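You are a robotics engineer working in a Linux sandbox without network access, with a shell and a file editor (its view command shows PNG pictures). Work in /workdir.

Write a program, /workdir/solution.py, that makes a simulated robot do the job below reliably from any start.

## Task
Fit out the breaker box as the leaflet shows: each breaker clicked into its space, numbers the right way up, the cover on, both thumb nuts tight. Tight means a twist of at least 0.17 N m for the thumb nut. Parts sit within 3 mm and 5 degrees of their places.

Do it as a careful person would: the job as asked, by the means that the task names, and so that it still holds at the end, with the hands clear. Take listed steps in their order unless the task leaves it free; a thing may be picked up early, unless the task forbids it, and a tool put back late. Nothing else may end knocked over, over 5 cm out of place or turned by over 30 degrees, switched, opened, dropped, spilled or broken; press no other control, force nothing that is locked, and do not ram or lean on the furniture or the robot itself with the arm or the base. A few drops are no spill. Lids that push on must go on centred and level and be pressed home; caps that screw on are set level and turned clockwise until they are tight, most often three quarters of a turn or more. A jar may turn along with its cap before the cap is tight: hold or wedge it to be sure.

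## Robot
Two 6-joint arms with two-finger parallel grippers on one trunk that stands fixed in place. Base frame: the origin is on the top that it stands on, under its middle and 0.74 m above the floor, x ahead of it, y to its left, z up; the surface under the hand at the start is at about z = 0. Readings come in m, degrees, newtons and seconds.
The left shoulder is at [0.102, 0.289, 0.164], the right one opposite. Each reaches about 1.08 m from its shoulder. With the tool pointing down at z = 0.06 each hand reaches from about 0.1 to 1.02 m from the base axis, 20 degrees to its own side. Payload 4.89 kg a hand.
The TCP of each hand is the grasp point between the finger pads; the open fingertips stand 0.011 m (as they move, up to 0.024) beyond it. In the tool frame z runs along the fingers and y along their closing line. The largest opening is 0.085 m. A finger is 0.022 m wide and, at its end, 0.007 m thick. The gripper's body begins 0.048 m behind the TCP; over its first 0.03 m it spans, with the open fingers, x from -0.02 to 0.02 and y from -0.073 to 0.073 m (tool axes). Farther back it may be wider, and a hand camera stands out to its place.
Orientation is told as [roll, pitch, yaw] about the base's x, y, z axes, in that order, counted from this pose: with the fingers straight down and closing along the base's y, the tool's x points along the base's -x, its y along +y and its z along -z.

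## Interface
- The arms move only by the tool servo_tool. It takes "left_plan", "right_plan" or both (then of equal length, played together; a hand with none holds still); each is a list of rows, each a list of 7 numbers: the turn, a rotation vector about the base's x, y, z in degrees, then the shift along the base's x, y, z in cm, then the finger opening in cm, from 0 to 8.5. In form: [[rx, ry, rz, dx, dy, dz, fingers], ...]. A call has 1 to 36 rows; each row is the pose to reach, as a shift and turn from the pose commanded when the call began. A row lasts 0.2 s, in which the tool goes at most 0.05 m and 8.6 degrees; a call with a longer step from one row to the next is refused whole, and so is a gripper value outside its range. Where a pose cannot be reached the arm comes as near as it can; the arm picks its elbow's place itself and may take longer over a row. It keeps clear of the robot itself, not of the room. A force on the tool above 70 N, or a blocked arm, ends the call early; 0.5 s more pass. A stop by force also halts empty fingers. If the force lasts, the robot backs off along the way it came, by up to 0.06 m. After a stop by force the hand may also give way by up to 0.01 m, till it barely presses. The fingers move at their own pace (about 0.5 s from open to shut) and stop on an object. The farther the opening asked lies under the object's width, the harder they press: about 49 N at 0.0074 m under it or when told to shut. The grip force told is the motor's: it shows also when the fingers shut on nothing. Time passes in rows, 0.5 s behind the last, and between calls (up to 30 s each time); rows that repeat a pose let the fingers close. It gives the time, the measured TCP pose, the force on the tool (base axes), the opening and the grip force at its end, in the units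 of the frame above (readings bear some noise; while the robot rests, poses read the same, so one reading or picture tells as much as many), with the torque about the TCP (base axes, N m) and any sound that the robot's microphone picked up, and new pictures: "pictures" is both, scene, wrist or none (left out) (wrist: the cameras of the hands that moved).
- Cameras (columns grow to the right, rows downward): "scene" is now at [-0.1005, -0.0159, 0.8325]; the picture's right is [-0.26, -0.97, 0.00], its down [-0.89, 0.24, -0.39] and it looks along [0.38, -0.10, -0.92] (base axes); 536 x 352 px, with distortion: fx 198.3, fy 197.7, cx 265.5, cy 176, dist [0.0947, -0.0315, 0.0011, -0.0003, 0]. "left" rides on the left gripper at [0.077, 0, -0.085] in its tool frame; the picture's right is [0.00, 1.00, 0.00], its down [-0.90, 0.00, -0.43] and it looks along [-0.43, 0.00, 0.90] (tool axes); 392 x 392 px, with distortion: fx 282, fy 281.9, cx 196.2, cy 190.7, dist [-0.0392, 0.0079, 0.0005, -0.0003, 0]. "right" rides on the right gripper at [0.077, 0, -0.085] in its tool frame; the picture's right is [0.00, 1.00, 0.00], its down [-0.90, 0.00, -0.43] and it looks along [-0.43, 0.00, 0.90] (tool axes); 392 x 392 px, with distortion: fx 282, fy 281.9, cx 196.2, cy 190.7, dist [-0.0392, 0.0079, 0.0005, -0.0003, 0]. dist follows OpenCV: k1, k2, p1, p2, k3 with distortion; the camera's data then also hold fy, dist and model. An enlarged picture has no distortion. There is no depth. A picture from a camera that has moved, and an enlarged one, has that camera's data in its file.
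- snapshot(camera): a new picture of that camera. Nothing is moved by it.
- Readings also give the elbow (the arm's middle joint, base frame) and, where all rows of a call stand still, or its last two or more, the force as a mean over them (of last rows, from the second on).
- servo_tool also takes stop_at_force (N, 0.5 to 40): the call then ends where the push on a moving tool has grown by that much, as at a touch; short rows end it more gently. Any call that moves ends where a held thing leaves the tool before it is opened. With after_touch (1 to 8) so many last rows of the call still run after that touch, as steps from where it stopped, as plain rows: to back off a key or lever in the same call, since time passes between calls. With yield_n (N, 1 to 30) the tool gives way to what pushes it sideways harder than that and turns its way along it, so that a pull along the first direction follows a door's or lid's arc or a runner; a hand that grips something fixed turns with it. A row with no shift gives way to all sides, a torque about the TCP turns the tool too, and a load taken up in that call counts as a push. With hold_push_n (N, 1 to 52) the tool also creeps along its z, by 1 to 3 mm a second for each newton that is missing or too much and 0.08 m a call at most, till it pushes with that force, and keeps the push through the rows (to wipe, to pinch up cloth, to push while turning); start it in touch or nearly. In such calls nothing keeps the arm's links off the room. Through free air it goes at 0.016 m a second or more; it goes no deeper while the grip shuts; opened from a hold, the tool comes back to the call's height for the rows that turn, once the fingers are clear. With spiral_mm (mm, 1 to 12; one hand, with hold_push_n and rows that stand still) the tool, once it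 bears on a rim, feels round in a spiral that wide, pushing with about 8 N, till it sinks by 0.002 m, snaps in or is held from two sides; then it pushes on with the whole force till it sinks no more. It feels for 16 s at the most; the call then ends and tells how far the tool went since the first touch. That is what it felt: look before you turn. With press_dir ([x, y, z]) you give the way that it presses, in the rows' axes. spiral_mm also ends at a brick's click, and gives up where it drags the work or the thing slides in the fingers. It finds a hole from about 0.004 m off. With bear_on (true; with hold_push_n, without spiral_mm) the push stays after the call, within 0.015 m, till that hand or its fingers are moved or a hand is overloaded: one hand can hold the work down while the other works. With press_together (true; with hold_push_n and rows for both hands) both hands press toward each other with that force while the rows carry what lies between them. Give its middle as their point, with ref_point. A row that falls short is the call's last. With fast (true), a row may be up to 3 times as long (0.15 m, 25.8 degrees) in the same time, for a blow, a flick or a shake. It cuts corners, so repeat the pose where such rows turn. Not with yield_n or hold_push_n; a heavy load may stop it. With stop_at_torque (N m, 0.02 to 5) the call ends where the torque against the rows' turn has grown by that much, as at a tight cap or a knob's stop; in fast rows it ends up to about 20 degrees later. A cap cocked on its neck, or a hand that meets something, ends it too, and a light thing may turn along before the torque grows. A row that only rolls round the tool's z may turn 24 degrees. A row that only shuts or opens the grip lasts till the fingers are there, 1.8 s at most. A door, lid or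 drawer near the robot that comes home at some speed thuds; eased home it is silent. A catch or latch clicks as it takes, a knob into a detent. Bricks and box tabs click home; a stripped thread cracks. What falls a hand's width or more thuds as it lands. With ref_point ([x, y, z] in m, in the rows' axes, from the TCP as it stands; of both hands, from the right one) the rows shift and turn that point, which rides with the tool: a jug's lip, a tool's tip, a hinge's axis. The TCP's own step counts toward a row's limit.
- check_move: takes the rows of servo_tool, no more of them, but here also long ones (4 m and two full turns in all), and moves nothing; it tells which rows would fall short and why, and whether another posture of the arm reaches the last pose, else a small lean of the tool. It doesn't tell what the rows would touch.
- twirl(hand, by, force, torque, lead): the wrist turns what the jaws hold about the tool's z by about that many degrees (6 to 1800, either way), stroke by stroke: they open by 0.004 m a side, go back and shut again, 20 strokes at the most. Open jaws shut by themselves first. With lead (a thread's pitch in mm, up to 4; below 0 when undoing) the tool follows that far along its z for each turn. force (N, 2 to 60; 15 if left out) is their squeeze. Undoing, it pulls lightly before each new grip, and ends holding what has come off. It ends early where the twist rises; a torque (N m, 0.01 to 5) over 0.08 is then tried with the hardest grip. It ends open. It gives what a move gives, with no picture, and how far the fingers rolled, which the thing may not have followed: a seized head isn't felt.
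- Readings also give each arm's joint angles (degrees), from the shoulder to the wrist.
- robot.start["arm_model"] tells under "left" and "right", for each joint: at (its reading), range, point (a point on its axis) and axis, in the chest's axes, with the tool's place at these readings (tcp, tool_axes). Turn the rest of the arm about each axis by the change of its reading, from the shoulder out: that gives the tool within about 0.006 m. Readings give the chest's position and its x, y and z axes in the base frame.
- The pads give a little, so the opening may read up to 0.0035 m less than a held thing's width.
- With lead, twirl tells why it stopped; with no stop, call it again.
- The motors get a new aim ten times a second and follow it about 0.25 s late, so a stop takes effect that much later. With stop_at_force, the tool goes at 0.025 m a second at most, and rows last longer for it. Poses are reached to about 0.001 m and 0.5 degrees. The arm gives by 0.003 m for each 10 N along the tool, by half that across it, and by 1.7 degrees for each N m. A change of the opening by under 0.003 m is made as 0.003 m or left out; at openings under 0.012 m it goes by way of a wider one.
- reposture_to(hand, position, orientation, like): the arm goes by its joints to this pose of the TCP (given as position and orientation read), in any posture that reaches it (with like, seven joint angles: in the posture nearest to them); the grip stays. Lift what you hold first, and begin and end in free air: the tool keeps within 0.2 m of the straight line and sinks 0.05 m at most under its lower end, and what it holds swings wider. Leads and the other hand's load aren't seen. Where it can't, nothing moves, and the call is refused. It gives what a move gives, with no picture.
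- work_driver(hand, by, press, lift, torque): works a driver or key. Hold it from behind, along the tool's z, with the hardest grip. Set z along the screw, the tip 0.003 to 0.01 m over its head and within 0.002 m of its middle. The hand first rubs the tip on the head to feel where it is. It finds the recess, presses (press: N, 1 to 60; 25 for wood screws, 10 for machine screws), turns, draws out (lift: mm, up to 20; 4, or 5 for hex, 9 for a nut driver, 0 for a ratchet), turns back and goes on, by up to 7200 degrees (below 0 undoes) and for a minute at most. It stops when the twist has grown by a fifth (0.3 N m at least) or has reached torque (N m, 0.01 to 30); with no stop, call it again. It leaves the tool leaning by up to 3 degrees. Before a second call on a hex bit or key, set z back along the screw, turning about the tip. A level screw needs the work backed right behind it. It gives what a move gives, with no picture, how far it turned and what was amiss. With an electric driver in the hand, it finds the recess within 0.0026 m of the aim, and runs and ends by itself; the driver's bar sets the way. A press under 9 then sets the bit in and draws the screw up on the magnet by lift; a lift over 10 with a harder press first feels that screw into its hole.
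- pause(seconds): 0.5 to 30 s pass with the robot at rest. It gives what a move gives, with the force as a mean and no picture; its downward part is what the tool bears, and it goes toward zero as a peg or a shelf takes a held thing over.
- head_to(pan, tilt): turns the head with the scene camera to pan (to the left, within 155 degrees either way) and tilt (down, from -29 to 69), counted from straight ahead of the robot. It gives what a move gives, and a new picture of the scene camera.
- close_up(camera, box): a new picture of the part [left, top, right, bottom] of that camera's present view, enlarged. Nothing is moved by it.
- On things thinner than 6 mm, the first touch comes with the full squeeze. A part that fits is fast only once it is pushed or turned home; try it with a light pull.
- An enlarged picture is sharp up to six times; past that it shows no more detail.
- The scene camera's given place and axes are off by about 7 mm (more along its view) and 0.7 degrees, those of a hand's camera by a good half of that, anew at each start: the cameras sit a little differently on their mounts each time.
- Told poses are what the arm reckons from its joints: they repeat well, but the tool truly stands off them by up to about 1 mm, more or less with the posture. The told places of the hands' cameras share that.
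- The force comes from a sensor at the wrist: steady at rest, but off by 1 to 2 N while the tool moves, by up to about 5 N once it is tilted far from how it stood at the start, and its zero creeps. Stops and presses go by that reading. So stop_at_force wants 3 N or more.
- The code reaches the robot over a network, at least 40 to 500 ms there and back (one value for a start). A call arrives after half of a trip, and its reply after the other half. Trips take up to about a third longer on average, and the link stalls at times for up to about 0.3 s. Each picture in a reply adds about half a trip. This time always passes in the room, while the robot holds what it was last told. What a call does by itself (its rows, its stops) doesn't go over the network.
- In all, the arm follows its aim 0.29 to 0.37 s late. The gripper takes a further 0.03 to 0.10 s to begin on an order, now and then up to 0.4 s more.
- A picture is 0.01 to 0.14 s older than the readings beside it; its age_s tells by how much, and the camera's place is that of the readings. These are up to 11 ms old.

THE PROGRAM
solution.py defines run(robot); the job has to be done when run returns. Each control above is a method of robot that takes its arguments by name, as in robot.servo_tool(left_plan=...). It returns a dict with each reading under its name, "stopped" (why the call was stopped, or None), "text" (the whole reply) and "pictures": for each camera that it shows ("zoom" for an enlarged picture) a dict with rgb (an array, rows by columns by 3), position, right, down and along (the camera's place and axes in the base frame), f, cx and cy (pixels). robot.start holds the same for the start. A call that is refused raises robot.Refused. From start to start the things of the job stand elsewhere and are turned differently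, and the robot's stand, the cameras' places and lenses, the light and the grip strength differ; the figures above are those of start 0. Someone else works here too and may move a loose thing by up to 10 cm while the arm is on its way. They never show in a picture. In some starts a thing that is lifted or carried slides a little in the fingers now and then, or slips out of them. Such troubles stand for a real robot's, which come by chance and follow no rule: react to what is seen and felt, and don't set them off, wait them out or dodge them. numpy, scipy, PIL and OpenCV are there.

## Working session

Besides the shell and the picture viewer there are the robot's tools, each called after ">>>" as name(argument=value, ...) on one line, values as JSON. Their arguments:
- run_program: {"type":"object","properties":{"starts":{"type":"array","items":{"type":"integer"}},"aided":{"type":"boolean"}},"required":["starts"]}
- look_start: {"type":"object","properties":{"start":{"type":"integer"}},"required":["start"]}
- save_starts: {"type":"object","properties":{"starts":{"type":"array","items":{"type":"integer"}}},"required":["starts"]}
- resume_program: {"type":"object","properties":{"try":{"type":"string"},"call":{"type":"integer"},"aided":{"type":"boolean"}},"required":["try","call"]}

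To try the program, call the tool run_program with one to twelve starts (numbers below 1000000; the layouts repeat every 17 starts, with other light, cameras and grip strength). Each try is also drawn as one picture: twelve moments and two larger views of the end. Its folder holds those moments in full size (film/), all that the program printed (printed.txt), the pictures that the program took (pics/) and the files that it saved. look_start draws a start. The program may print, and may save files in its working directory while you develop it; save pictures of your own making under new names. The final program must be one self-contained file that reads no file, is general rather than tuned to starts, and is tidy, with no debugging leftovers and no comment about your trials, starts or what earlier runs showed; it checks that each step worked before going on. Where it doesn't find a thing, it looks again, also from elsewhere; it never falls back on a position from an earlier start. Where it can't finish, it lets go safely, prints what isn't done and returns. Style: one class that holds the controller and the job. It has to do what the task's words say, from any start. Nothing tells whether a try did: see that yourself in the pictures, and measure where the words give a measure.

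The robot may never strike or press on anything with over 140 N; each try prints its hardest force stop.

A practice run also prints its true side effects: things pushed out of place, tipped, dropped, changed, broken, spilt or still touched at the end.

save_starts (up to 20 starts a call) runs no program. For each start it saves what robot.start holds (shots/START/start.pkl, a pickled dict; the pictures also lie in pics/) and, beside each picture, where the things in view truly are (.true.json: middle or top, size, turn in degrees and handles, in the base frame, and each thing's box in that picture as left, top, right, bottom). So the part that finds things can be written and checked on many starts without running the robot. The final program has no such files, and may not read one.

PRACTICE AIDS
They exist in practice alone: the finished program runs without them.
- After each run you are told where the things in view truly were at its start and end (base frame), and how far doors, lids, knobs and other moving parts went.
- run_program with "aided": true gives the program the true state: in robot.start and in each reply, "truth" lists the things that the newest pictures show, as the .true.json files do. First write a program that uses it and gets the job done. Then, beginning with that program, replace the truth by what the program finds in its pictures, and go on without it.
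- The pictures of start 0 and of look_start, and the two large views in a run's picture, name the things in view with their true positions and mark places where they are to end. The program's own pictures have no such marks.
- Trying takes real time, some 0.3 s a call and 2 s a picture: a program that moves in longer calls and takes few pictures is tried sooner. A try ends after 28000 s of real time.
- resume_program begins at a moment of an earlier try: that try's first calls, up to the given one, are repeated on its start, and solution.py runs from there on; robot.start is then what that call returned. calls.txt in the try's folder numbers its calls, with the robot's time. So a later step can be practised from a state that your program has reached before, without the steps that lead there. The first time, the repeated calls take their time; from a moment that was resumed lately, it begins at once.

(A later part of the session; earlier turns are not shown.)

```bash
cd /workdir && cat src/40_fit.py
```

```text
    # ------------------------------------------------------------------ fitting models to pictures

    def visible_marks(self, model, pose, view, others):
        """The model's marks that a view shows, each put on the side of its bevel that draws the edge."""
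        marks, eye = model.marks, self.eye(view)[:3, 3]
        points = self.carry(pose, marks[:, :3])
        toward = self.unit(eye - points) @ pose[:3, :3]
        first, second = (marks[:, 6:9] * toward).sum(1), (marks[:, 9:12] * toward).sum(1)
        pixels = self.project(view, points)[0]
        shown = (np.maximum(first, second) > 0.1) & (pixels > 4).all(1) & (pixels < view.size - 5).all(1)
        shown &= abs((marks[:, 3:6] * toward).sum(1)) < 0.93
        for solids, margin in ((self.placed(pose, model.solids), -0.0004), (others, 0.0005), (view.robot, 0.002)):
            shown[shown] = ~self.hidden(eye, points[shown], solids, margin)
        share = np.where(np.minimum(first, second) > 0.15, 0.5, (first > second) == (first + second > 0))[:, None]
        marks = marks.copy()
        marks[:, :3] -= marks[:, 12:13] * (share * marks[:, 6:9] + (1 - share) * marks[:, 9:12])
        return marks[shown]

    def match(self, marks, pose, view, reach):
        """For each mark: the nearest clear edge across it within reach, the way across, and its weight."""
        points = self.carry(pose, marks[:, :3])
        pixels, depth = self.project(view, points)
        along = self.unit(self.project(view, points + 1e-4 * marks[:, 3:6] @ pose[:3, :3].T)[0] - pixels)
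        across = along[:, ::-1] * [1, -1]
        span = max(2.0, reach * view.focal / np.median(depth))
        offsets = np.arange(-np.ceil(span) - 1, np.ceil(span) + 1.1, 0.5)
        grid = (pixels[:, None, None] + offsets[:, None, None] * across[:, None, None]
                + np.array([[-1.5], [0], [1.5]]) * along[:, None, None])
        tones = self.sample(view.tone, grid).mean(2)
        slopes = tones[:, 2:] - tones[:, :-2]
        strength = np.linalg.norm(slopes, axis=2)
        left, middle, right = strength[:, :-2], strength[:, 1:-1], strength[:, 2:]
        peaks = (middle >= left) & (middle > right) & (slopes[:, 1:-1, 0] * marks[:, 13:] >= 0)
        merit = peaks * middle / (middle + 0.2 * span) * np.exp(-(offsets[2:-2] / span) ** 2)
        best = (np.arange(len(marks)), merit.argmax(1))
        left, middle, right = left[best], middle[best], right[best]
        found = offsets[2:-2][best[1]] + 0.25 * (left - right) / np.minimum(left + right - 2 * middle, -1e-6)
        weight = peaks[best] * np.clip((middle - 0.08) / 0.25, 0, 1)
        return pixels + np.clip(found, -span - 1, span + 1)[:, None] * across, across, weight, span

    def fit(self, model, pose, views, spread, reaches, others=None, camera=None, axes=np.eye(3)):
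        """Moves a model onto the edges in the views; with a camera given, its mount is adjusted too.

        `spread` is how far off the pose may be: mm along and degrees about the given axes.
        Gives the pose, the share of its marks that lie on an edge, and how many marks were seen.
        """
        others = self.table if others is None else others
        pivot = model.marks[:, :3].mean(0)
        start = pose @ self.frame(pivot)
        basis = np.eye(12)
        basis[:3, :3] = basis[3:6, 3:6] = axes
        firmness = basis * np.r_[spread, [5, 5, 5, 0.7, 0.7, 0.7] if camera else [1e-6] * 6] ** -2.0 @ basis.T
        scale = np.tile(np.repeat([0.001, np.pi / 180], 3), 2)
        nominal = np.eye(4) if camera in (None, self.head) else self.CAMERA_MOUNT
        support, count = 0.0, 0
        for step, reach in enumerate(reaches):
            if step % 3 == 0:
                shown = [(view, self.visible_marks(model, pose, view, others)) for view in views]
                shown = [(view, marks) for view, marks in shown if len(marks)]
            matches = [self.match(marks, pose, view, reach / 1000) for view, marks in shown]
            for _ in range(3):
                centre = pose @ self.frame(pivot)
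                shift, turn = self.difference(start, centre)
                slip, twist = self.difference(np.eye(4), np.linalg.inv(nominal) @ (camera.mount if camera else nominal))
                normal = firmness.copy()
                pull = -firmness @ np.r_[shift * 1000, turn, slip * 1000, twist]
                support, count = 0.0, 0
                for (view, marks), (found, across, weight, span) in zip(shown, matches):
                    eye, points = self.eye(view), self.carry(pose, marks[:, :3])
                    local = (points - eye[:3, 3]) @ eye[:3, :3]
                    flat = local[:, :2] / local[:, 2:]
                    error = ((view.focal * flat + view.centre - found) * across).sum(1)
                    slope = np.column_stack([across, -(across * flat).sum(1)]) * view.focal / local[:, 2:]
                    push = slope @ eye[:3, :3].T
                    rows = np.hstack([push, self.cross(points - centre[:3, 3], push),
                                      (view.camera is camera) * np.hstack([-slope, self.cross(slope, local)])]) * scale
                    trust = weight / (1 + (error / max(0.6, span / 4)) ** 2)
                    normal += rows.T @ (rows * trust[:, None])
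                    pull -= rows.T @ (error * trust)
                    tolerance = np.maximum(1.0, 0.0007 * view.focal / local[:, 2])
                    support, count = support + (weight * (abs(error) < tolerance)).sum(), count + len(marks)
                change = np.linalg.solve(normal, pull)
                pose = (self.frame(centre[:3, 3] + change[:3] / 1000, change[3:6])
                        @ self.shifted(pose, -centre[:3, 3]))
                if camera:
                    camera.mount = camera.mount @ self.frame(change[6:9] / 1000, change[9:])
        return pose, support / max(count, 1), count

    def as_seen(self, model, pose, view, others):
        """A model of just the edges that a view shows clearly, each put exactly where it shows."""
        marks = self.visible_marks(model, pose, view, others)
        if len(marks):
            found, _, weight, _ = self.match(marks, pose, view, 0.001)
            pixels, depth = self.project(view, self.carry(pose, marks[:, :3]))
            shifts = (found - pixels) * depth[:, None] / view.focal
            marks[:, :3] += shifts @ self.eye(view)[:3, :2].T @ pose[:3, :3]
            marks[:, 12] = 0
            marks = marks[(weight > 0.5) & (np.linalg.norm(shifts, axis=1) < 0.001)]
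        return Record(solids=model.solids[:0], marks=marks) if len(marks) > 25 else model

    def evidence(self, view, known, blur):
        """Maps of a view's colours and edge directions, blank where the robot or a known thing is in the way."""
        eye = self.eye(view)
        pixels = np.dstack(np.meshgrid(*(np.arange(1, size, 3) for size in view.size)))
        rays = np.dstack([(pixels - view.centre) / view.focal, np.ones(pixels.shape[:2])]) @ eye[:3, :3].T
        ground = (eye[:3, 3] + rays * (0.012 - eye[2, 3]) / np.minimum(rays[..., 2:], -0.05)).reshape(-1, 3)
        covered = self.hidden(eye[:3, 3], ground, np.vstack([view.robot, known]), 0.001).reshape(pixels.shape[:2])
        clear = cv2.resize((~covered).astype(np.float32), tuple(view.size))[..., None]
        width = blur * view.focal / eye[2, 3]
        smooth = cv2.GaussianBlur(view.colours, (0, 0), max(0.5, width / 3))
        down, right = np.gradient(smooth, axis=(0, 1))
        twice = np.dstack([(right ** 2 - down ** 2).sum(2), 2 * (right * down).sum(2)])
        edges = twice / (np.linalg.norm(twice, axis=2, keepdims=True) + (0.1 / max(2.0, width)) ** 2)
        return view.tints * clear, cv2.GaussianBlur(edges, (0, 0), width / 1.5) * (0.3 + 0.7 * clear)

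    def rate(self, model, poses, view, maps, marks=None):
        """How well each of many poses agrees with a view's colours or, given marks, with its edges."""
        into = (np.linalg.inv(self.eye(view)) @ poses).astype(np.float32)
        turns, shifts = np.swapaxes(into[:, :3, :3], 1, 2), into[:, None, :3, 3]
        rows = (model.spots if marks is None else marks).astype(np.float32)
        local = rows[:, :3] @ turns + shifts
        flat = local[..., :2] / np.maximum(local[..., 2:], 1e-3)
        pixels = np.clip(flat * np.float32(view.focal) + np.float32(view.centre) + 0.5, -1, view.size).astype(int)
        inside = ((pixels >= 0) & (pixels < view.size)).all(2)
        u, v = np.minimum(pixels, view.size - 1).transpose(2, 0, 1)
        toward = -self.unit(shifts @ into[:, :3, :3])[:, 0]
        if marks is None:
            weight = np.maximum(toward @ rows[:, 3:6].T, 0) * rows[:, 7]
            value = maps[0][v, u, rows[:, 6].astype(int)]
        else:
            weight = np.maximum(toward @ rows[:, 6:9].T, toward @ rows[:, 9:12].T).clip(0, 0.6)
            way = rows[:, 3:6] @ turns
            x, y = self.unit(way[..., :2] - flat * way[..., 2:]).transpose(2, 0, 1)
            value = maps[1][v, u, 0] * (y * y - x * x) - 2 * maps[1][v, u, 1] * x * y
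        return (value * weight * inside).sum(1) / (weight.sum(1) + 1e-6)

    def total(self, model, poses, views, maps, marks=None):
        parts = np.array_split(poses, len(poses) // 4000 + 1)
        return sum(np.concatenate([self.rate(model, part, view, chart, marks) for part in parts])
                   for view, chart in zip(views, maps))

    def search(self, model, views, maps, area, turns, step):
        """Poses of a model, turned in the given ways, in an area (x0, x1, y0, y1), best first."""
        def spread(turns, cells):
            poses = np.tile(np.array(turns), (len(cells), 1, 1, 1))
            poses[:, :, :2, 3] += cells[:, None]
            return poses.reshape(-1, 4, 4)

        cells = np.dstack(np.meshgrid(np.arange(*area[:2], step), np.arange(*area[2:], step))).reshape(-1, 2)
        if len(cells) * len(turns) > 200000:
            promise = self.total(model, spread(turns[::len(turns) // 8 + 1], cells), views, maps)
            cells = cells[np.argsort(-promise.reshape(len(cells), -1).max(1))[:200000 // len(turns)]]
        poses = spread(turns, cells)
        scores = self.total(model, poses, views, maps)
        best, marks = np.argsort(-scores)[:16000], model.marks[::max(1, len(model.marks) // 110)]
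        return poses[best][np.argsort(-scores[best] - 1.5 * self.total(model, poses[best], views, maps, marks))]

    def heights(self, corner, cells, step):
        """A map of how high the known things stand, in square cells from a corner on."""
        solids = np.vstack([self.obstacles()[1:], *self.uneven])
        ground = np.dstack(np.meshgrid(*(np.arange(count) * step for count in cells), indexing="ij")) + corner
        above = [self.hidden(np.array([*corner, 1000]), np.insert(ground.reshape(-1, 2), 2, z, axis=1),
                             solids[solids[:, 2] < 0.3], 0.0005) for z in np.arange(0.0025, 0.1, 0.005)]
        return 0.005 * np.sum(above, axis=0).reshape(cells)

    def search_fallen(self, model, views, maps, area):
        """Poses of a model that lies anyhow on whatever is in an area, best first: random ones, then refined."""
        def poses_of(turns, middles):
            poses = np.tile(np.eye(4, dtype=np.float32), (len(turns), 1, 1))
            poses[:, :3, :3], poses[:, :3, 3] = turns, middles - turns @ model.middle
            return poses

        def score(turns, middles):
            poses = poses_of(turns, middles)
            return self.total(model, poses, views, maps) + 1.5 * self.total(model, poses, views, maps, marks)

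        marks = model.marks[::len(model.marks) // 70 + 1]
        low, high = np.array(area[::2]), np.array(area[1::2])
        relief = self.heights(low - 0.16, tuple(((high - low + 0.33) / 0.005).astype(int)), 0.005)
        kept = []
        for _ in range(12):
            count = 40000
            tips = np.arccos(self.random.uniform(np.cos(np.radians(model.tips)), 1, count))
            yaws = self.random.uniform(0, 2 * np.pi, (2, count))
            turns = Rotation.from_euler("zxz", np.column_stack([yaws[0], tips, yaws[1]])).as_matrix()
            places = self.random.uniform(low, high, (count, 2))
            feet = (marks[::2, :3] - model.middle) @ np.swapaxes(turns, 1, 2)
            i, j = ((places[:, None] + 0.8 * feet[..., :2] - low + 0.1625) / 0.005).astype(int).transpose(2, 0, 1)
            middles = np.column_stack([places, (relief[i, j] - feet[..., 2]).max(1)])
            best = np.argsort(-score(turns, middles))[:200]
            kept.append((turns[best], middles[best]))
        turns, middles = map(np.concatenate, zip(*kept))
        for width in (1, 0.7, 0.5, 0.35, 0.25, 0.2):
            steps = self.random.normal(0, width, (len(turns), 50, 6)) * (np.arange(50) > 0)[:, None]
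            reach = min(0.25, 0.01 / np.linalg.norm(marks[:, :3] - model.middle, axis=1).mean())
            turns = Rotation.from_rotvec(reach * steps[..., 3:].reshape(-1, 3)).as_matrix() @ turns.repeat(50, 0)
            middles = (middles[:, None] + model.step * steps[..., :3]).reshape(-1, 3)
            scores = score(turns, middles).reshape(-1, 50)
            order = np.argsort(-scores.max(1))[:int(0.65 * len(scores))]
            best = 50 * order + scores.argmax(1)[order]
            turns, middles = turns[best], middles[best]
        return poses_of(turns, middles).astype(float)
```

```bash
cd /workdir && cat src/50_find.py
```

```text
    # ------------------------------------------------------------------ finding the things

    def middle(self, thing):
        return self.carry(thing.pose, thing.model.middle)

    def lowest(self, model, pose):
        return self.carry(pose, model.marks[:, :3])[:, 2].min()

    def forget(self, *things):
        self.things = [thing for thing in self.things if not any(thing is other for other in things)]

    def loose(self, *kinds):
        """The known parts that are neither fitted nor held."""
        return [thing for thing in self.things if thing.kind in (kinds or self.PARTS) and thing.seat is None
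                and not any(arm.load and arm.load.thing is thing for arm in self.arms)]

    def missing(self, kinds):
        """The parts of these kinds whose whereabouts aren't known."""
        return [kind for kind in dict.fromkeys(kinds)
                for _ in range(self.PARTS.get(kind, 1) - sum(thing.kind == kind for thing in self.things))]

    def distinct(self, model, poses, count):
        """The first poses of a ranked list that differ from one another."""
        middles, left, chosen = poses[:, :3, :3] @ model.middle + poses[:, :3, 3], np.ones(len(poses), bool), []
        while left.any() and len(chosen) < count:
            first = left.argmax()
            chosen.append(poses[first])
            alike = poses[:, :3, 2] @ poses[first, :3, 2] > 0.94
            if model is not self.models["nut"]:
                alike &= abs(poses[:, :3, 1] @ poses[first, :3, 1]) > 0.94
            left &= ~(alike & (np.linalg.norm(middles - middles[first], axis=1) < 2.5 * model.step))
        return chosen

    def level(self, model, pose):
        """The nearest pose that has one of the model's faces flat, turned about the model's middle."""
        axis = abs(pose[2, :3]).argmax()
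        turn = Rotation.align_vectors([0, 0, 1], pose[:3, axis] * np.sign(pose[2, axis]))[0].as_rotvec(degrees=True)
        middle = self.carry(pose, model.middle)
        return self.frame(middle, turn) @ self.shifted(pose, -middle)

    def settled(self, model, pose):
        """A fitted pose put right: what is nearly level is level, and nothing lies under the table's top."""
        if self.apart(pose, self.level(model, pose))[1] < model.flat:
            pose = self.level(model, pose)
        return self.shifted(pose, (0, 0, max(0.0, -self.lowest(model, pose))))

    def detect(self, kinds, views, area, fallen=False):
        """Adds the best things of the listed kinds that the views show in an area, none inside another."""
        known, found, added = self.obstacles(), [], []
        for kind in sorted(set(kinds)):
            model = self.models[kind]
            maps = [self.evidence(view, known, model.step) for view in views]
            turns = [self.frame(turn=(0, 0, yaw)) @ rest for rest in model.rests for yaw in model.yaws]
            poses = self.search(model, views, maps, area, turns, model.step)
            guesses = [(pose, model.spread) for pose in self.distinct(model, poses, 3 + 4 * kinds.count(kind))]
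            if fallen:
                levers = [self.placed(thing.pose, thing.model.solids[-1:]) for thing in self.things
                          if thing.kind in self.BREAKERS]
                maps = [self.evidence(view, np.vstack([self.table, *levers]), model.step) for view in views]
                poses = self.search_fallen(model, views, maps, area)
                guesses += [(pose, (6, 6, 6, 10, 10, 10)) for pose in self.distinct(model, poses, 20)]
            for pose, spread in guesses:
                reaches = model.step * np.array([1100, 900, 700, 500, 350, 300])
                pose, support, count = self.fit(model, pose, views, spread, reaches, known)
                if count > 0.2 * len(model.marks):
                    colour = np.average([self.rate(model, pose[None], *seen)[0] for seen in zip(views, maps)], weights=[
                        1 + len(self.visible_marks(model, pose, view, known)) for view in views])
                    found.append((min(support + colour, 3 * support), kind, self.settled(model, pose)))
        wanted = list(kinds)
        for merit, kind, pose in sorted(found, key=lambda entry: -entry[0]):
            solids = self.placed(pose, self.models[kind].solids)
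            if kind in wanted and merit > 1.15 and self.gap(solids, self.obstacles()[1:]) > -0.009:
                wanted.remove(kind)
                added.append(self.add(kind, pose))
                added[-1].merit = merit
        return added

    def overview(self, area, height=0.0):
        """A view of an area from the head, with both arms out of the way."""
        for arm in self.arms:
            self.park(arm)
        return self.picture(self.head, np.array(list(itertools.product(area[:2], area[2:], (0, height)))))

    def nearer_arm(self, point):
        return self.arms[int(point[1] < 0)]

    @staticmethod
    def around(point, reach):
        return np.repeat(point[:2], 2) + reach * np.array([-1, 1, -1, 1])

    def find_near(self, kinds, point, reach):
        """Looks for missing parts, however they may lie, round a point: with the head and from three sides."""
        area, point = self.around(point, reach), point * [1, 1, 0]
        views = [self.overview(area, 0.08)] + self.look(self.nearer_arm(point), point, 0.16 + 1.1 * reach, 3)
        self.detect(self.missing(kinds), views, area, fallen=True)

    def find(self, kinds):
        """Looks for the missing parts of these kinds all over the table, first with the head alone."""
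        first = "left" if kinds[0] in self.BREAKERS else "right"
        for area in sorted(self.AREAS.values(), key=lambda area: area is not self.AREAS[first]):
            if self.missing(kinds):
                views = [self.overview(area)]
                guesses = self.detect(self.missing(kinds), views, area)
                if sum(thing.kind in self.BREAKERS for thing in guesses) > 1:
                    points = np.array([self.middle(thing) for thing in guesses])
                    centre = (points.min(0) + points.max(0)) / 2
                    views += self.look(self.nearer_arm(centre), centre, 0.38, 3)
                    self.forget(*guesses)
                    for _ in range(2):
                        self.detect(self.missing(kinds), views, area)

    def comb(self, kind):
        """Goes over the whole table with the hands' cameras, from the box outward, till a part of a kind is found."""
        points = np.array(list(itertools.product((0.02, 0.28, 0.54), np.linspace(-0.52, 0.52, 5), [0])))
        centre = self.box.pose[:3, 3]
        for point in [centre, *points[np.argsort(np.linalg.norm(points - centre, axis=1))]]:
            if self.loose(kind):
                return
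            self.find_near([kind], point, 0.16)
        if not self.loose(kind):
            raise LookupError(f"no {kind} is to be seen")

    def refit(self, thing, views, least=0.1):
        """Fits a part anew to close views. Tells whether they confirm it; None if they show too little of it."""
        model, others = thing.model, self.obstacles(thing)
        pose, support, count = self.fit(model, thing.pose, views, model.spread, (6, 5, 4, 3, 2, 1.5), others)
        if count < least * len(model.marks) * len(views):
            return None
        pose, support, _ = max((self.fit(model, guess, views, model.spread, (2, 1.5, 1.2), others)
                                for guess in (pose, pose @ model.twin)), key=lambda result: result[1])
        if support < 0.55:
            return False
        thing.pose = self.settled(model, pose)
        return True

    def close_views(self, arm, thing):
        size = np.linalg.norm(thing.model.solids[:, 12:14], axis=1).max()
        views = self.look(arm, self.middle(thing), 0.17 + 1.1 * size, 2)
        if not views:
            raise RuntimeError(f"the {arm.name} hand can't get a view of the {thing.kind}")
        return views

    def inspect(self, arm, thing):
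        """Looks at a part and what lies around it from close by, and seeks anew what isn't where it was."""
        centre, views = self.middle(thing), self.close_views(arm, thing)
        nearby = [other for other in self.loose() if np.linalg.norm(self.middle(other) - centre) < 0.15]
        verdicts = [(other, self.refit(other, views, 0.1 if other is thing else 0.25)) for other in nearby]
        gone = [other for other, verdict in verdicts if verdict is False or (verdict is None and other is thing)]
        self.forget(*gone)
        if len(self.detect([other.kind for other in gone], views, self.around(centre, 0.13))) < len(gone):
            self.lost = centre
        thing.inspected = arm

    # ------------------------------------------------------------------ keeping track of the box

    def fitted(self):
        return [thing for thing in self.things if thing.seat is not None]

    def assembly(self):
        """The box with all that has been fitted, as one model, and the solids of everything else."""
        parts = [(np.eye(4), self.box.model)] + [(thing.seat, thing.model) for thing in self.fitted()]
        held = [self.placed(self.tool(arm) @ arm.load.pose, arm.load.thing.model.solids)
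                for arm in self.arms if arm.load]
        return self.joined(parts), np.vstack([self.obstacles(self.box, *self.fitted()), *held])

    def move_box(self, pose):
        self.box.pose = pose
        for thing in self.fitted():
            thing.pose = pose @ thing.seat

    def seek_box(self, views, reach, turn):
        """The best rough pose of the box within some distance and degrees of where it was."""
        model, others = self.assembly()
        maps = [self.evidence(view, others, 0.008) for view in views]
        level = self.shifted(self.box.pose, self.box.pose[:3, 3] * [-1, -1, 0])
        turns = [self.frame(turn=(0, 0, yaw)) @ level for yaw in range(-turn, turn + 1, 2)]
        return self.search(model, views, maps, self.around(self.box.pose[:3, 3], reach), turns, 0.003 + reach / 40)[0]

    def calibrate(self, arm):
        """Measures the box and the mount of a hand's camera together, from views all round."""
        views = self.look(arm, self.box.pose[:3, 3] + [0, 0, 0.02], 0.29, 5, sight_angle=15, tool_angle=55)
        for last in (len(views), 1) if len(views) > 2 else ():
            arm.mount = self.CAMERA_MOUNT.copy()
            pose, support, _ = self.fit(self.box.model, self.seek_box(views[-last:], 0.025, 4), views,
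                                        (15, 15, 3, 0.3, 0.3, 3), (11, 9, 7, 5, 4, 3, 2, 1.5, 1.5), camera=arm)
            if support > 0.74:
                self.move_box(self.frame(pose[:3, 3], (0, 0, np.degrees(np.arctan2(pose[1, 0], pose[0, 0])))))
                return True
        arm.mount = self.CAMERA_MOUNT.copy()
        return False

    def calibrate_head(self, rough):
        """Corrects the head camera's pose by the box, which it saw at a rough pose and the hands have measured."""
        view = self.overview(self.AREAS["middle"])
        eye = self.eye(view)
        seen, true = (self.unit(pose[:3, 3] - eye[:3, 3]) @ eye[:3, :3] for pose in (rough, self.box.pose))
        self.head.mount = self.frame(turn=np.degrees(self.cross(seen, true)))
        if self.fit(self.box.model, self.box.pose, [view], [0.01] * 6, (6, 5, 4, 3, 2, 2), camera=self.head)[1] < 0.7:
            self.head.mount = np.eye(4)

    def check_box(self, views):
        """Brings the box's pose up to date from views of a hand. Tells whether they show it."""
        model, others = self.assembly()
        pose, support, _ = self.fit(model, self.box.pose, views, (2, 2, 0.02, 0.002, 0.002, 1), (3, 2, 1.5, 1.2), others)
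        if support < 0.55:
            pose, support, _ = self.fit(model, self.seek_box(views, 0.11, 40), views, (8, 8, 0.02, 0.002, 0.002, 3),
                                        (8, 6, 4, 3, 2, 1.5), others)
        self.box_known = support >= 0.55
        if self.box_known:
            self.move_box(pose)
        return self.box_known

    def find_box(self):
        """Finds the box again, with the head and then from close by."""
        centre = self.seek_box([self.overview(self.AREAS["middle"])], 0.13, 44)[:3, 3]
        if not self.check_box(self.look(self.nearer_arm(centre), centre, 0.3, 2)):
            raise RuntimeError("the box isn't in sight")

    def survey(self):
        """Finds the leaflet, the box and the parts, and calibrates the cameras."""
        for arm in self.arms:
            if not self.parked(arm):
                self.draw_in(arm)
        for (pan, tilt), name in itertools.product(((0, 66), (0, 60), (15, 63)), ("middle", "left", "right")):
            self.turn_head(pan, tilt)
            self.forget(*self.things)
            self.detect(["leaflet"], [self.overview((0.3, 0.7, -0.35, 0.35), 0.3)], (0.3, 0.65, -0.3, 0.3))
            for self.box in self.detect(["box"], [self.overview(self.AREAS[name])], self.AREAS[name]):
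                rough = self.box.pose
                if all(self.calibrate(arm) for arm in self.arms[::-1]):
                    self.calibrate_head(rough)
                    self.find(["cover", "nut"])
                    self.find(self.BREAKERS)
                    return self.map_table()
        raise LookupError("the box wasn't found")

    def map_table(self):
        """Notes how far the table surely reaches, and where the boards under the parts make it uneven."""
        points = np.vstack([self.carry(thing.pose, thing.model.marks[:, :3]) for thing in self.things]
                           + [arm.base + [0, 0.06 * np.sign(arm.base[1]), 0] for arm in self.arms])
        self.surface = np.column_stack([points.min(0), points.max(0)])[:2].ravel() + [0.04, -0.01, 0.04, -0.04]
        if self.loose(*self.BREAKERS):
            points = np.vstack([self.carry(thing.pose, thing.model.marks[:, :3])
                                for thing in self.loose(*self.BREAKERS)]) * 1000
            low, high = points.min(0) - 10, points.max(0) + 10
            self.uneven.append(self.blocks([(low[0], high[0], low[1], high[1], 0, 9)]))
        for cover in self.loose("cover"):
            floor = self.shifted(cover.pose, (0, 0, -cover.pose[2, 3]))
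            rack = self.blocks([(-110, 110, -147, 88, 0, 9), (-72, -58, -80, 80, 0, 21), (58, 72, -80, 80, 0, 21)])
            self.furniture = np.vstack([self.furniture, self.placed(floor, rack)])
```

```bash
cd /workdir && cat src/60_grasp.py src/70_handle.py
```

```text
    # ------------------------------------------------------------------ planning grasps

    def grasp(self, tip, lean, spin, width, cost, home=False):
        """A way to hold a thing: the tool's pose in its frame, from the place of the fingertips (mm).

        The tool comes from above, spun about its own axis and then leant by a rotation vector.
        With a `home` grasp the thing can be put into its place.
        """
        pose = (self.frame(np.array(tip) / 1000, lean) @ self.frame(turn=(0, 0, spin)) @ self.TOOL_DOWN
                @ self.frame((0, 0, -self.fingertip(width / 1000))))
        return Record(pose=pose, width=width / 1000, cost=cost, home=home)

    def breaker_grasps(self, half):
        """By the ends of the nose or of the body, or by the sides; never on the toggle."""
        grasps = []
        for spin, lean in itertools.product((0, 180), np.arange(-180, 180, 7.5)):
            sine, cosine = np.sin(np.radians(lean)), np.cos(np.radians(lean))
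            depth = np.sign(lean) * max(5 - half + 11 * abs(cosine), -9)
            if abs(lean) <= 120:
                grasps += [self.grasp((depth, 0, 47 + 11 * abs(sine)), (0, lean, 0), spin, 44,
                                      0.6 * abs(sine), lean == 0),
                           self.grasp((depth, 0, 27 - 7 * cosine), (0, lean, 0), spin, 76, 0.1)]
            grasps += [self.grasp((0, -back * sine, 26 + back * cosine), (lean, 0, 0), spin + 90, 2 * half,
                                  0.4 + back / 50) for back in (0, 15)]
        return grasps

    def cover_grasps(self):
        return [self.grasp((x, 0, 2.8), (0, 0, 0), spin, 3, 0, True) for x in (-123.5, 123.5) for spin in (90, 270)]

    def nut_grasps(self):
        """Across the knurl: from above, or aslant with a corner of the pads so that they stay off the table."""
        grasps = []
        for spin in range(0, 360, 15):
            grasps.append(self.grasp((0, 0, 4.5), (0, 0, 0), spin, 25, 0, True))
            spun = self.frame(turn=(0, 0, spin))
            for lean, aside in itertools.product(range(-165, 181, 15), (-7.5, 0, 7.5)):
                axis = lean * spun[:3, 1]
                tip = self.carry(self.frame((0, 0, 11), axis) @ spun, np.array([aside, 0, -2.5]))
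                grasps.append(self.grasp(tip, axis, spin, 25, 0.3 + abs(aside) / 30))
        return grasps

    def access(self, arm, thing, pose, grasp, obstacles):
        """How the open hand gets to a thing at a pose, along its z, and upward with it; None if it can't."""
        tool, width = pose @ grasp.pose, grasp.width
        if tool[2, 2] > -0.35:
            return None
        poses = [tool @ self.frame((0, 0, -back)) for back in (0, 0.02, self.HOVER)]
        postures = [self.inverse(arm, stop) for stop in poses + [self.shifted(tool, (0, 0, self.HOVER))]]
        strikes = sum((np.array(self.apart(tool, failed)) < (0.015, 20)).all() for failed in arm.failed)
        if strikes > 1 or any(angles is None for angles in postures) or np.ptp(postures, axis=0).max() > 1:
            return None
        neighbour, held = self.parked_body(self.other(arm)), self.placed(np.linalg.inv(grasp.pose), thing.model.solids)
        for spare in (0.016, 0.008):
            opening, least, tight = min(self.WIDE, width + spare), 0.008, 0.015
            for angles, span in zip(postures + postures[:1], (opening, opening, opening, width, width)):
                hand, own, _ = self.room(arm, angles, span, obstacles, neighbour=neighbour)
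                least, tight = min(least, hand), min(tight, own)
                if tight < self.SELF_GAP:
                    return None
                if least < 0.002:
                    break
            else:
                if self.room(arm, postures[3], width, obstacles, held, neighbour)[2] < 0:
                    return None
                cost = 0.6 - 75 * min(least, (opening - width) / 2) + 12 * (0.015 - tight) + 0.3 * strikes
                return Record(opening=opening, hover=postures[2], above=postures[3], cost=cost)
        return None

    def holds(self, arm, thing, pose, home=False):
        """The grasps by which an arm can take a thing at a pose, best first, each with its access."""
        obstacles, now, choices = self.obstacles(thing), self.angles(arm), []
        for grasp in thing.model.grasps:
            way = self.access(arm, thing, pose, grasp, obstacles) if grasp.home or not home else None
            if way:
                effort = 0.03 * np.linalg.norm(way.hover - now) + 0.5 * (1 + (pose @ grasp.pose)[2, 2])
                choices.append((grasp.cost + way.cost + effort, grasp, way))
        return [choice[1:] for choice in sorted(choices, key=lambda choice: choice[0])]

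    def direct(self, arm, thing, pose, seats):
        """The easiest grasp that takes a thing from a pose to one of its seats, with that seat; or None."""
        obstacles, choices = self.obstacles(thing, *self.fitted()), []
        for (order, seat), (grasp, way) in itertools.product(enumerate(seats), self.holds(arm, thing, pose, True)):
            angles = self.inverse(arm, self.box.pose @ seat @ grasp.pose)
            if angles is not None:
                wish = {"cover": order, "nut": abs(angles[5])}.get(thing.kind, 0)
                choices.append((way.cost + 0.1 * abs(angles - way.above).max() + wish, grasp, seat))
        for _, grasp, seat in sorted(choices, key=lambda choice: choice[0]):
            if self.access(arm, thing, self.box.pose @ seat, grasp, obstacles):
                return grasp, seat
        return None

    def free_spots(self, thing):
        """Some points on the bare table, the roomiest and nearest first, where a thing can be set down."""
        solids = np.vstack([self.obstacles(thing)[1:], self.mast, *(self.parked_body(arm)[:1] for arm in self.arms),
                            *self.uneven])
        spots, size = [], np.linalg.norm(thing.model.solids[:, 12:14], axis=1).max()
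        for x, y in itertools.product(np.arange(*self.surface[:2], 0.02), np.arange(*self.surface[2:], 0.02)):
            space = self.gap(self.capsule((x, y, 0), (x, y, 0.1), size)[None], solids, 0.05)
            if space > 0.012:
                space += self.gap(self.capsule((x, y, 0.24), (x, y, 0.3), 0.15)[None], solids, 0.05)
                space += min(0.06, *abs(self.surface - (x, x, y, y))) / 2
                spots.append((np.linalg.norm(self.middle(thing)[:2] - (x, y)) - 4 * space, x, y))
        chosen = []
        for _, x, y in sorted(spots):
            if all(np.hypot(x - other[0], y - other[1]) > 0.05 for other in chosen):
                chosen.append((x, y, 0))
        return chosen[:4]

    def set_downs(self, arm, thing, pose, holds, rest, spots):
        """Yields grasps with poses on free spots, resting in the given way, that an arm can bring a thing to."""
        obstacles, choices = self.obstacles(thing), []
        for grasp, way in holds:
            lean = 1 + (rest @ grasp.pose)[2, 2]
            for (order, spot), yaw in itertools.product(enumerate(spots), range(0, 360, 30)) if lean < 0.65 else ():
                place = self.frame(spot, (0, 0, yaw)) @ rest
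                angles = self.inverse(arm, place @ grasp.pose)
                if angles is not None:
                    cost = grasp.cost + way.cost + (lean + (pose @ grasp.pose)[2, 2]) / 2
                    choices.append((cost + 0.05 * order + 0.08 * np.linalg.norm(angles - way.hover), grasp, place))
        for _, grasp, place in sorted(choices, key=lambda choice: choice[0])[:800]:
            way = self.access(arm, thing, place, grasp, obstacles)
            if way and way.cost < 0.35:
                yield grasp, place

    def rests(self, thing):
        """The thing at the origin, lying on each of its faces in turn; first on the one that is nearest to below."""
        model, poses = thing.model, []
        for up in sorted(model.faces, key=lambda up: -thing.pose[2, :3] @ up):
            pose = self.frame(turn=Rotation.align_vectors([0, 0, 1], up)[0].as_rotvec(degrees=True))
            poses.append(self.shifted(pose, [*-self.carry(pose, model.middle)[:2], -self.lowest(model, pose)]))
        return poses

    def plan(self, things, seats):
        """The next move toward seating one of some like parts: to its seat, upright, or to where there is room."""
        pairs = sorted(itertools.product(self.arms, things), key=lambda pair: (
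            pair[1].failures, pair[0] is not self.nearer_arm(self.middle(pair[1])), pair[1].inspected is None))
        for arm, thing in pairs:
            found = self.direct(arm, thing, thing.pose, seats) if thing.pose[2, 2] > 0.96 else None
            if found:
                return Record(arm=arm, thing=thing, grasp=found[0], seat=found[1], place=None)

        def seatable(thing, pose):
            return any(self.direct(arm, thing, pose, seats) for arm in self.arms)

        def raisable(thing, pose):
            arm, spot = self.nearer_arm(pose[:3, 3]), self.carry(pose, thing.model.middle) * [1, 1, 0]
            return any(self.set_downs(arm, thing, pose, self.holds(arm, thing, pose), np.eye(4), [spot]))

        blockers = sorted((other for other in self.loose(*self.BREAKERS) if not any(other is t for t in things)),
                          key=lambda other: min(self.apart(other.pose, thing.pose)[0] for thing in things))
        moves = [(arm, thing, [np.eye(4)], seatable) for arm, thing in pairs]
        moves += [(arm, thing, [rest for rest in self.rests(thing) if rest[2, 2] < 0.9], raisable)
                  for arm, thing in pairs]
        moves += [(arm, other, [np.eye(4), *self.rests(other)], lambda *_: True)
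                  for other in blockers if not other.moved for arm in self.arms]
        for arm, thing, rests, useful in moves:
            holds = self.holds(arm, thing, thing.pose)
            spots = self.free_spots(thing) if holds else []
            for rest in rests:
                for grasp, place in itertools.islice(self.set_downs(arm, thing, thing.pose, holds, rest, spots), 12):
                    if useful(thing, place):
                        return Record(arm=arm, thing=thing, grasp=grasp, seat=None, place=place)
        return None

    # ------------------------------------------------------------------ handling the parts

    def holding(self, arm):
        width = arm.load.grasp.width
        return max(width - 0.005, 0.0012) < self.reading(arm, "opening") < width + 0.003

    def check_grip(self, arm, slipped):
        """Gives the load up as lost, and notes where, if it is no longer between the fingers."""
        if slipped:
            self.call("servo_tool", **self.plan_rows(arm, [arm.aim] * 3))
        if not self.holding(arm):
            load, arm.load = arm.load, None
            self.lost = self.carry(self.tool(arm) @ load.pose, load.thing.model.middle)
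            self.forget(load.thing)
            arm.grip = min(self.WIDE, float(self.reading(arm, "opening")) + 0.008)
            raise RuntimeError(f"the {load.thing.kind} has slipped out")

    def pick(self, arm, thing, grasp):
        """Takes a part, after a last look at it from just above, and lifts it. A grasp that fails gets a strike."""
        model, others, goal = thing.model, self.obstacles(thing), thing.pose @ grasp.pose
        way, above = self.access(arm, thing, thing.pose, grasp, others), self.shifted(goal, (0, 0, self.HOVER))
        arm.failed.append(goal)
        arm.grip = way.opening
        self.travel(arm, way.hover)
        if not self.reaches(arm, goal, above):
            arm.failed.append(goal)
            raise RuntimeError(f"the {arm.name} arm doesn't reach the {thing.kind} that way")
        pose, support, count = self.fit(model, thing.pose, [self.picture(arm)], (1, 1, 0.3, 0.2, 0.2, 1),
                                        (2.5, 2, 1.5), others)
        if count > 20 and (support < 0.45 or self.apart(pose, thing.pose)[0] > 0.003):
            raise RuntimeError(f"the {thing.kind} has been moved")
        if self.slide(arm, goal, stop_at_force=7):
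            if self.apart(self.tool(arm), goal)[0] > 0.006:
                raise RuntimeError(f"a finger met something on its way to the {thing.kind}")
            self.slide(arm, arm.aim @ self.frame((0, 0, -0.004)))
        self.set_grip(arm, 0)
        pose = self.between_pads(np.linalg.inv(self.tool(arm)) @ thing.pose, grasp)
        arm.load = Record(thing=thing, grasp=grasp, pose=pose, origin=thing.pose, looks=model)
        if not self.holding(arm):
            arm.load, arm.grip = None, way.opening
            raise RuntimeError(f"the fingers missed the {thing.kind}")
        self.note_load(arm, self.picture(arm))
        self.lift_off(arm)
        arm.failed.pop()
        self.slide(arm, above, step=0.015)

    def lift_off(self, arm):
        """The first, careful part of a lift; what doesn't come is left where it is."""
        kind = arm.load.thing.kind
        if self.slide(arm, self.shifted(arm.aim, (0, 0, 0.015)), step=0.004, stop_at_force=14):
            self.let_go(arm)
            raise RuntimeError(f"the {kind} is stuck")

    def between_pads(self, pose, grasp):
        """A thing's pose in the tool once the pads have centred and squared it."""
        ideal = np.linalg.inv(grasp.pose)
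        shift, turn = self.difference(ideal, pose)
        return self.frame(ideal[:3, 3] + shift * [1, 0, 1], turn * [0, 1, 0]) @ self.shifted(ideal, -ideal[:3, 3])

    def note_load(self, arm, view):
        """Notes just how the load looks in the fingers, to tell later how far it has slid."""
        load, tool, others = arm.load, self.tool(arm), self.obstacles()
        spread = np.minimum(load.thing.model.slack, (1, 0.2, 0.2, 0.05, 0.05, 0.05))
        pose, support, _ = self.fit(load.thing.model, tool @ load.pose, [view], spread, (2, 1.5, 1), others,
                                    axes=tool[:3, :3])
        if support > 0.5:
            load.pose, load.looks = np.linalg.inv(tool) @ pose, self.as_seen(load.thing.model, pose, view, others)

    def check_load(self, arm, view):
        """Measures how the load sits in the fingers, where it may have slid along the pads or turned between them."""
        load, tool, model = arm.load, self.tool(arm), arm.load.thing.model

        def refit(looks, pose, reaches):
            return self.fit(looks, tool @ pose, [view], model.slack, reaches, axes=tool[:3, :3])

        best = refit(load.looks, load.pose, (2, 1.5, 1.2, 1, 1, 1))
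        if best[1] < 0.7:
            slips = [self.frame((x, 0, z), (0, turn, 0)) @ load.pose for x, z, turn in
                     itertools.product((-0.005, 0, 0.005), (0, 0.005), (-16, -8, 0, 8, 16))]
            best = max([best] + [refit(model, pose, (4, 3, 2, 1.5, 1, 1)) for pose in slips],
                       key=lambda result: result[1])
            load.looks = self.as_seen(model, best[0], view, self.table) if best[1] > 0.6 else load.looks
        if best[1] > 0.45:
            load.pose = np.linalg.inv(tool) @ best[0]

    def present_grasp(self, arm):
        return Record(pose=np.linalg.inv(arm.load.pose), width=arm.load.grasp.width, cost=0)

    def let_go(self, arm):
        """Opens the fingers and draws them back along their length."""
        load, arm.load = arm.load, None
        load.thing.pose, load.thing.inspected = self.tool(arm) @ load.pose, None
        self.set_grip(arm, load.grasp.width + (0.012 if load.thing.kind == "nut" else 0.008))
        self.slide(arm, arm.aim @ self.frame((0, 0, -self.HOVER)), step=0.02)

    def set_down(self, arm, place):
        """Stands the load on the table at a pose, feeling for the touch."""
        def tool(height):
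            return self.shifted(place @ np.linalg.inv(arm.load.pose), (0, 0, height))

        planned = tool(0)
        arm.failed.append(planned)
        self.travel(arm, self.inverse(arm, tool(0.04)))
        self.check_load(arm, self.picture(arm))
        if ((np.array(self.apart(planned, tool(0))) > (0.003, 2)).any()
                and not self.access(arm, arm.load.thing, place, self.present_grasp(arm), self.obstacles())
                or not self.reaches(arm, tool(0), tool(0) @ self.frame((0, 0, -self.HOVER)))):
            arm.failed.append(planned)
            raise RuntimeError(f"the {arm.load.thing.kind} can't be set down there as it sits in the fingers")
        arm.failed.pop()
        self.slide(arm, tool(0.018))
        self.slide(arm, tool(-0.006), step=0.003, stop_at_force=4)
        arm.load.thing.moved = True
        self.let_go(arm)

    def line_up(self, arm, seat, height):
        """Brings the load over its seat in the box, by pictures of both. Gives the tool's pose when it is home."""
        def home():
            return self.box.pose @ seat @ np.linalg.inv(arm.load.pose)

        for _ in range(4):
            self.travel(arm, self.inverse(arm, self.shifted(home(), (0, 0, height))))
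            view = self.picture(arm)
            self.check_load(arm, view)
            if not self.check_box([view]):
                raise RuntimeError("the box isn't in sight")
            distance, angle = self.apart(arm.aim, self.shifted(home(), (0, 0, height)))
            if distance < 0.004 and angle < 3:
                return home()
        raise RuntimeError(f"the {arm.load.thing.kind} can't be lined up with its place")

    def height_over(self, arm, home):
        return self.tool(arm)[2, 3] - home[2, 3]

    def nudges(self):
        """Small shifts along and across the box to try, in turn, when a part lands on an edge."""
        steps = [(0, 0), (0.8, 0), (-0.8, 0), (0, 1.2), (0, -1.2), (1.6, 0), (-1.6, 0), (0, 2.4), (0, -2.4)]
        return [self.box.pose[:3, :2] @ step / 1000 for step in steps]

    def feel_down(self, arm, goal, clear, force):
        """Moves to a height over a pose, then down till the load touches. Gives the height that is left."""
        self.slide(arm, self.shifted(goal, (0, 0, clear)))
        self.slide(arm, self.shifted(goal, (0, 0, -0.003)), step=0.003, stop_at_force=force)
        return self.height_over(arm, goal)

    def ease_up(self, arm):
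        self.slide(arm, self.shifted(arm.aim, (0, 0, 0.004)))

    def plug_breaker(self, arm, seat):
        """Lowers a breaker between its neighbours onto the bus and presses it. Tells whether it has clicked."""
        home, nudges = self.line_up(arm, seat, 0.08), self.nudges()
        last, height = 0.08, self.feel_down(arm, home, 0.068, 8)
        while height > 0.005:
            self.ease_up(arm)
            if height > last - 0.003:
                nudges.pop(0)
            if not nudges:
                return False
            last, height = height, self.feel_down(arm, self.shifted(home, nudges[0]), height + 0.004, 8)
        touch = self.tool(arm)
        for depth in (0.006, 0.010, 0.014, 0.017):
            if "snap" not in self.heard:
                self.slide(arm, self.shifted(touch, (0, 0, -depth)), step=0.002)
        self.slide(arm, self.tool(arm))
        return "snap" in self.heard

    def lay_cover(self, arm, seat):
        """Lowers the cover, the held end first so that the slot finds its way along the breakers."""
        home, clear = self.line_up(arm, seat, 0.04), 0.022
        tab = self.carry(home @ arm.load.pose, arm.load.grasp.pose[:3, 3] * [1, 0, 0])
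        hinge = self.unit(self.cross(self.box.pose[:3, 3] - tab, np.array([0, 0, 1.0])))
        slanted = self.frame(tab, 2 * hinge) @ self.shifted(home, -tab)
        for nudge in self.nudges():
            if self.feel_down(arm, self.shifted(slanted, nudge), clear, 4) < 0.003:
                self.slide(arm, self.shifted(home, nudge), stop_at_force=6)
                return True
            self.slide(arm, self.shifted(arm.aim, (0, 0, clear - self.height_over(arm, slanted))))
        return False

    def screw_nut(self, arm, seat):
        """Sets a nut on its stud, where it sinks deeper than with its rim on the tip, and turns it till it is tight."""
        home = self.line_up(arm, seat, 0.03)
        on_tip = self.feel_down(arm, home @ self.frame((0, 0.0055, 0)), 0.014, 4)
        self.ease_up(arm)
        if self.feel_down(arm, home, on_tip + 0.004, 4) > on_tip - 0.0014:
            self.play(arm, [arm.aim] * 3, hold_push_n=6, spiral_mm=4)
            arm.aim = self.tool(arm)
        if not 0.002 < self.height_over(arm, home) < on_tip - 0.0014:
            return False
        rolled, stop = 0, None
        while not stop and rolled < 4000:
            reply = self.call("twirl", hand=arm.name, by=720, force=15, torque=self.NUT_TORQUE, lead=1)
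            rolled, stop = rolled + max(100, reply["fingers rolled"]), reply["stopped"]
        tight = "torque asked" in (stop or "") and rolled > 1000
        if not tight:
            self.call("twirl", hand=arm.name, by=-min(rolled + 360, 1800), force=30, lead=-1)
        arm.aim = self.tool(arm)
        if not tight:
            self.set_grip(arm, 0)
            self.lift_off(arm)
        return tight
```

```bash
cd /workdir && cat src/80_job.py
```

```text
    # ------------------------------------------------------------------ the job

    def make_move(self, move):
        """Carries out a planned move: to a free spot or into a seat."""
        arm, thing = move.arm, move.thing
        self.pick(arm, thing, move.grasp)
        if move.seat is None:
            return self.set_down(arm, move.place)
        fit_in = {"cover": self.lay_cover, "nut": self.screw_nut}.get(thing.kind, self.plug_breaker)
        for _ in range(3):
            self.heard = ""
            if fit_in(arm, move.seat):
                self.let_go(arm)
                return self.confirm(arm, thing, move.seat)
            self.raise_load(arm)
        raise RuntimeError(f"the {thing.kind} doesn't go into its place")

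    def raise_load(self, arm):
        """Draws the load straight up till it is higher than the box and all in it."""
        bottom = self.lowest(arm.load.thing.model, arm.aim @ arm.load.pose)
        self.slide(arm, self.shifted(arm.aim, (0, 0, max(0.0, 0.092 - bottom))), step=0.01)

    def confirm(self, arm, thing, seat):
        """Books a part as fitted. A breaker has clicked; the cover and the nuts must be seen to be down."""
        thing.pose = self.box.pose @ seat
        if thing.kind not in self.BREAKERS:
            if not self.refit(thing, self.close_views(arm, thing)):
                raise RuntimeError(f"the {thing.kind} isn't where it was put")
            points = thing.model.marks[:, :3]
            if (self.carry(thing.pose, points) - self.carry(self.box.pose @ seat, points))[:, 2].max() > 0.003:
                raise RuntimeError(f"the {thing.kind} isn't right down")
        thing.seat = seat
        self.move_box(self.box.pose)
        if thing.kind in self.BREAKERS:
            self.check_box([self.picture(arm)])

    def attempt(self, action, *arguments):
        """Does something that may go wrong. Tells whether it went well."""
        try:
            action(*arguments)
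        except (RuntimeError, self.robot.Refused) as trouble:
            self.mishap(trouble)
            return False
        return True

    def mishap(self, trouble):
        print(f"Trouble: {trouble}.")

    def put_away(self, arm):
        """Sets the load down on a free spot, upright if that can be done, or else back where it was taken from."""
        load, thing = arm.load, arm.load.thing
        self.raise_load(arm)
        thing.pose, spots = self.tool(arm) @ load.pose, self.free_spots(thing)
        holds = [(self.present_grasp(arm), Record(cost=0, hover=self.angles(arm)))]
        places = (place for rest in (np.eye(4), *self.rests(thing)) if thing.kind != "cover"
                  for _, place in self.set_downs(arm, thing, thing.pose, holds, rest, spots))
        self.set_down(arm, next(places, load.origin))

    def lower_load(self, arm):
        """The last way to empty a hand: lowers the load where it is till it touches, and lets go."""
        height = self.lowest(arm.load.thing.model, arm.aim @ arm.load.pose)
        self.slide(arm, self.shifted(arm.aim, (0, 0, -height - 0.005)), step=0.004, stop_at_force=4)
        self.let_go(arm)

    def draw_clear(self, arm):
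        """Draws an empty hand back along its fingers and up, out from among the things."""
        if arm.aim[2, 3] < 0.14:
            self.set_grip(arm, arm.grip)
            self.slide(arm, arm.aim @ self.frame((0, 0, -self.HOVER)), step=0.02)
        if self.lost is not None and not self.parked(arm):
            self.slide(arm, self.shifted(arm.aim, (0, 0, max(0.0, 0.2 - arm.aim[2, 3]))))

    def recover(self):
        """After a mishap: empties the hands and draws them clear."""
        for arm in self.arms:
            arm.aim = self.tool(arm)
            for way in (self.put_away, self.put_away, self.put_away, self.lower_load):
                if arm.load:
                    self.attempt(way, arm)
            self.attempt(self.draw_clear, arm)

    def advance(self, kind, seats):
        """Does the next thing toward seating a part: looks for it, looks at it closely, or moves something."""
        if not self.box_known:
            self.find_box()
        if self.lost is not None:
            point, self.lost = self.lost, None
            self.find_near(self.PARTS, point, 0.16)
        if not self.loose(kind):
            self.find([kind])
            self.comb(kind)
        move = self.plan(self.loose(kind), seats)
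        unseen = [thing for thing in self.loose(kind) if thing.inspected is None]
        if move is None and not unseen:
            self.forget(*self.loose(kind))
            raise RuntimeError(f"no hand can take hold of the {kind}")
        if move is None:
            self.inspect(self.nearer_arm(self.middle(unseen[0])), unseen[0])
        elif move.thing.inspected is not move.arm:
            self.inspect(move.arm, move.thing)
        else:
            move.thing.inspected, move.thing.failures = None, move.thing.failures + 1
            self.make_move(move)
            move.thing.failures -= 1

    def install(self, kind, seats):
        """Fits one part of a kind into one of the given seats, moving it or its neighbours first where need be."""
        count, patience = len(self.fitted()), 80
        while len(self.fitted()) == count:
            if patience < 0:
                raise LookupError(f"no way was found to bring the {kind} to its place")
            patience -= 1
            if not self.attempt(self.advance, kind, seats):
                patience -= 5
                self.recover()

    def steps(self):
        """The leaflet's steps in their order: a name, the kind of part, and its seats in the box's frame."""
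        for kind in self.BREAKERS:
            for number, (wanted, x) in enumerate(self.SPACES, 1):
                if wanted == kind:
                    yield f"the {kind} breaker in space {number}", kind, [self.frame((x / 1000, 0, 0.011))]
        yield "the cover", "cover", [self.frame((0, 0, 0.056), (0, 0, yaw)) for yaw in (0, 180)]
        for name, y in (("the upper nut", 0.068), ("the lower nut", -0.068)):
            yield name, "nut", [self.frame((0, y, 0.058), (0, 0, yaw)) for yaw in range(0, 360, 45)]

    def work(self):
        left = list(self.steps())
        try:
            if not any(self.attempt(self.survey) for _ in range(3)):
                raise LookupError("the table couldn't be looked over")
            while left:
                self.install(*left[0][1:])
                left.pop(0)
        except LookupError as trouble:
            print(f"Stopped, as {trouble}. Not done: {', '.join(step[0] for step in left)}.")
            self.recover()
        for arm in self.arms:
            self.attempt(self.park, arm)


def run(robot):
    BreakerBoxJob(robot).work()
```

```bash
cd /workdir && for s in 29 30 31 32 33 20 17 19 22 23 25 28; do echo "$s $(tail -1 runs/021_start$s/log.txt | cut -c1-100) drops $(grep -c INDUCED runs/021_start$s/log.txt) slips $(grep -c 'MISHAP.*slipped' runs/021_start$s/log.txt) views $(ls runs/021_start$s/v*.pkl | wc -l)  $(stat -c %y runs/021_start$s/start.pkl | cut -c12-19) $(stat -c %y runs/021_start$s/log.txt | cut -c12-19) fallen $(grep -c FALLEN runs/021_start$s/log.txt)"; done; df -h /workdir | tail -1; nproc; uptime
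```

```text
29 [433 1383s] END real 4253 drops 2 slips 2 views 117  12:28:13 13:39:06 fallen 2
30 [295 818s] END real 2783 drops 2 slips 2 views 94  12:28:05 13:14:28 fallen 2
31 [377 1172s] END real 3816 drops 1 slips 1 views 106  12:28:08 13:31:44 fallen 1
32 [879 2957s] END real 10320 drops 4 slips 10 views 294  12:27:34 15:19:34 fallen 21
33 [1759 7625s] END real 23575 drops 7 slips 7 views 749  12:28:11 19:01:06 fallen 80
20 [639 1884s] END real 6237 drops 3 slips 4 views 171  12:26:58 14:10:55 fallen 4
17 [584 1766s] END real 5720 drops 3 slips 3 views 151  12:27:32 14:02:53 fallen 3
19 [477 1423s] END real 4692 drops 2 slips 2 views 131  12:27:28 13:45:41 fallen 2
22 [752 2186s] END real 7689 drops 6 slips 13 views 250  12:27:31 14:35:41 fallen 18
23 [361 1700s] END real 6535 drops 1 slips 1 views 171  12:26:59 14:15:53 fallen 15
25 [410 1050s] END real 3637 drops 2 slips 4 views 117  12:26:59 13:27:36 fallen 3
28 [673 1910s] END real 6772 drops 5 slips 8 views 190  12:26:57 14:19:49 fallen 8
/dev/vda        252G  4.8G   77G   6% /
2
 19:07:20 up 12:58,  0 users,  load average: 0.14, 0.17, 0.26
```

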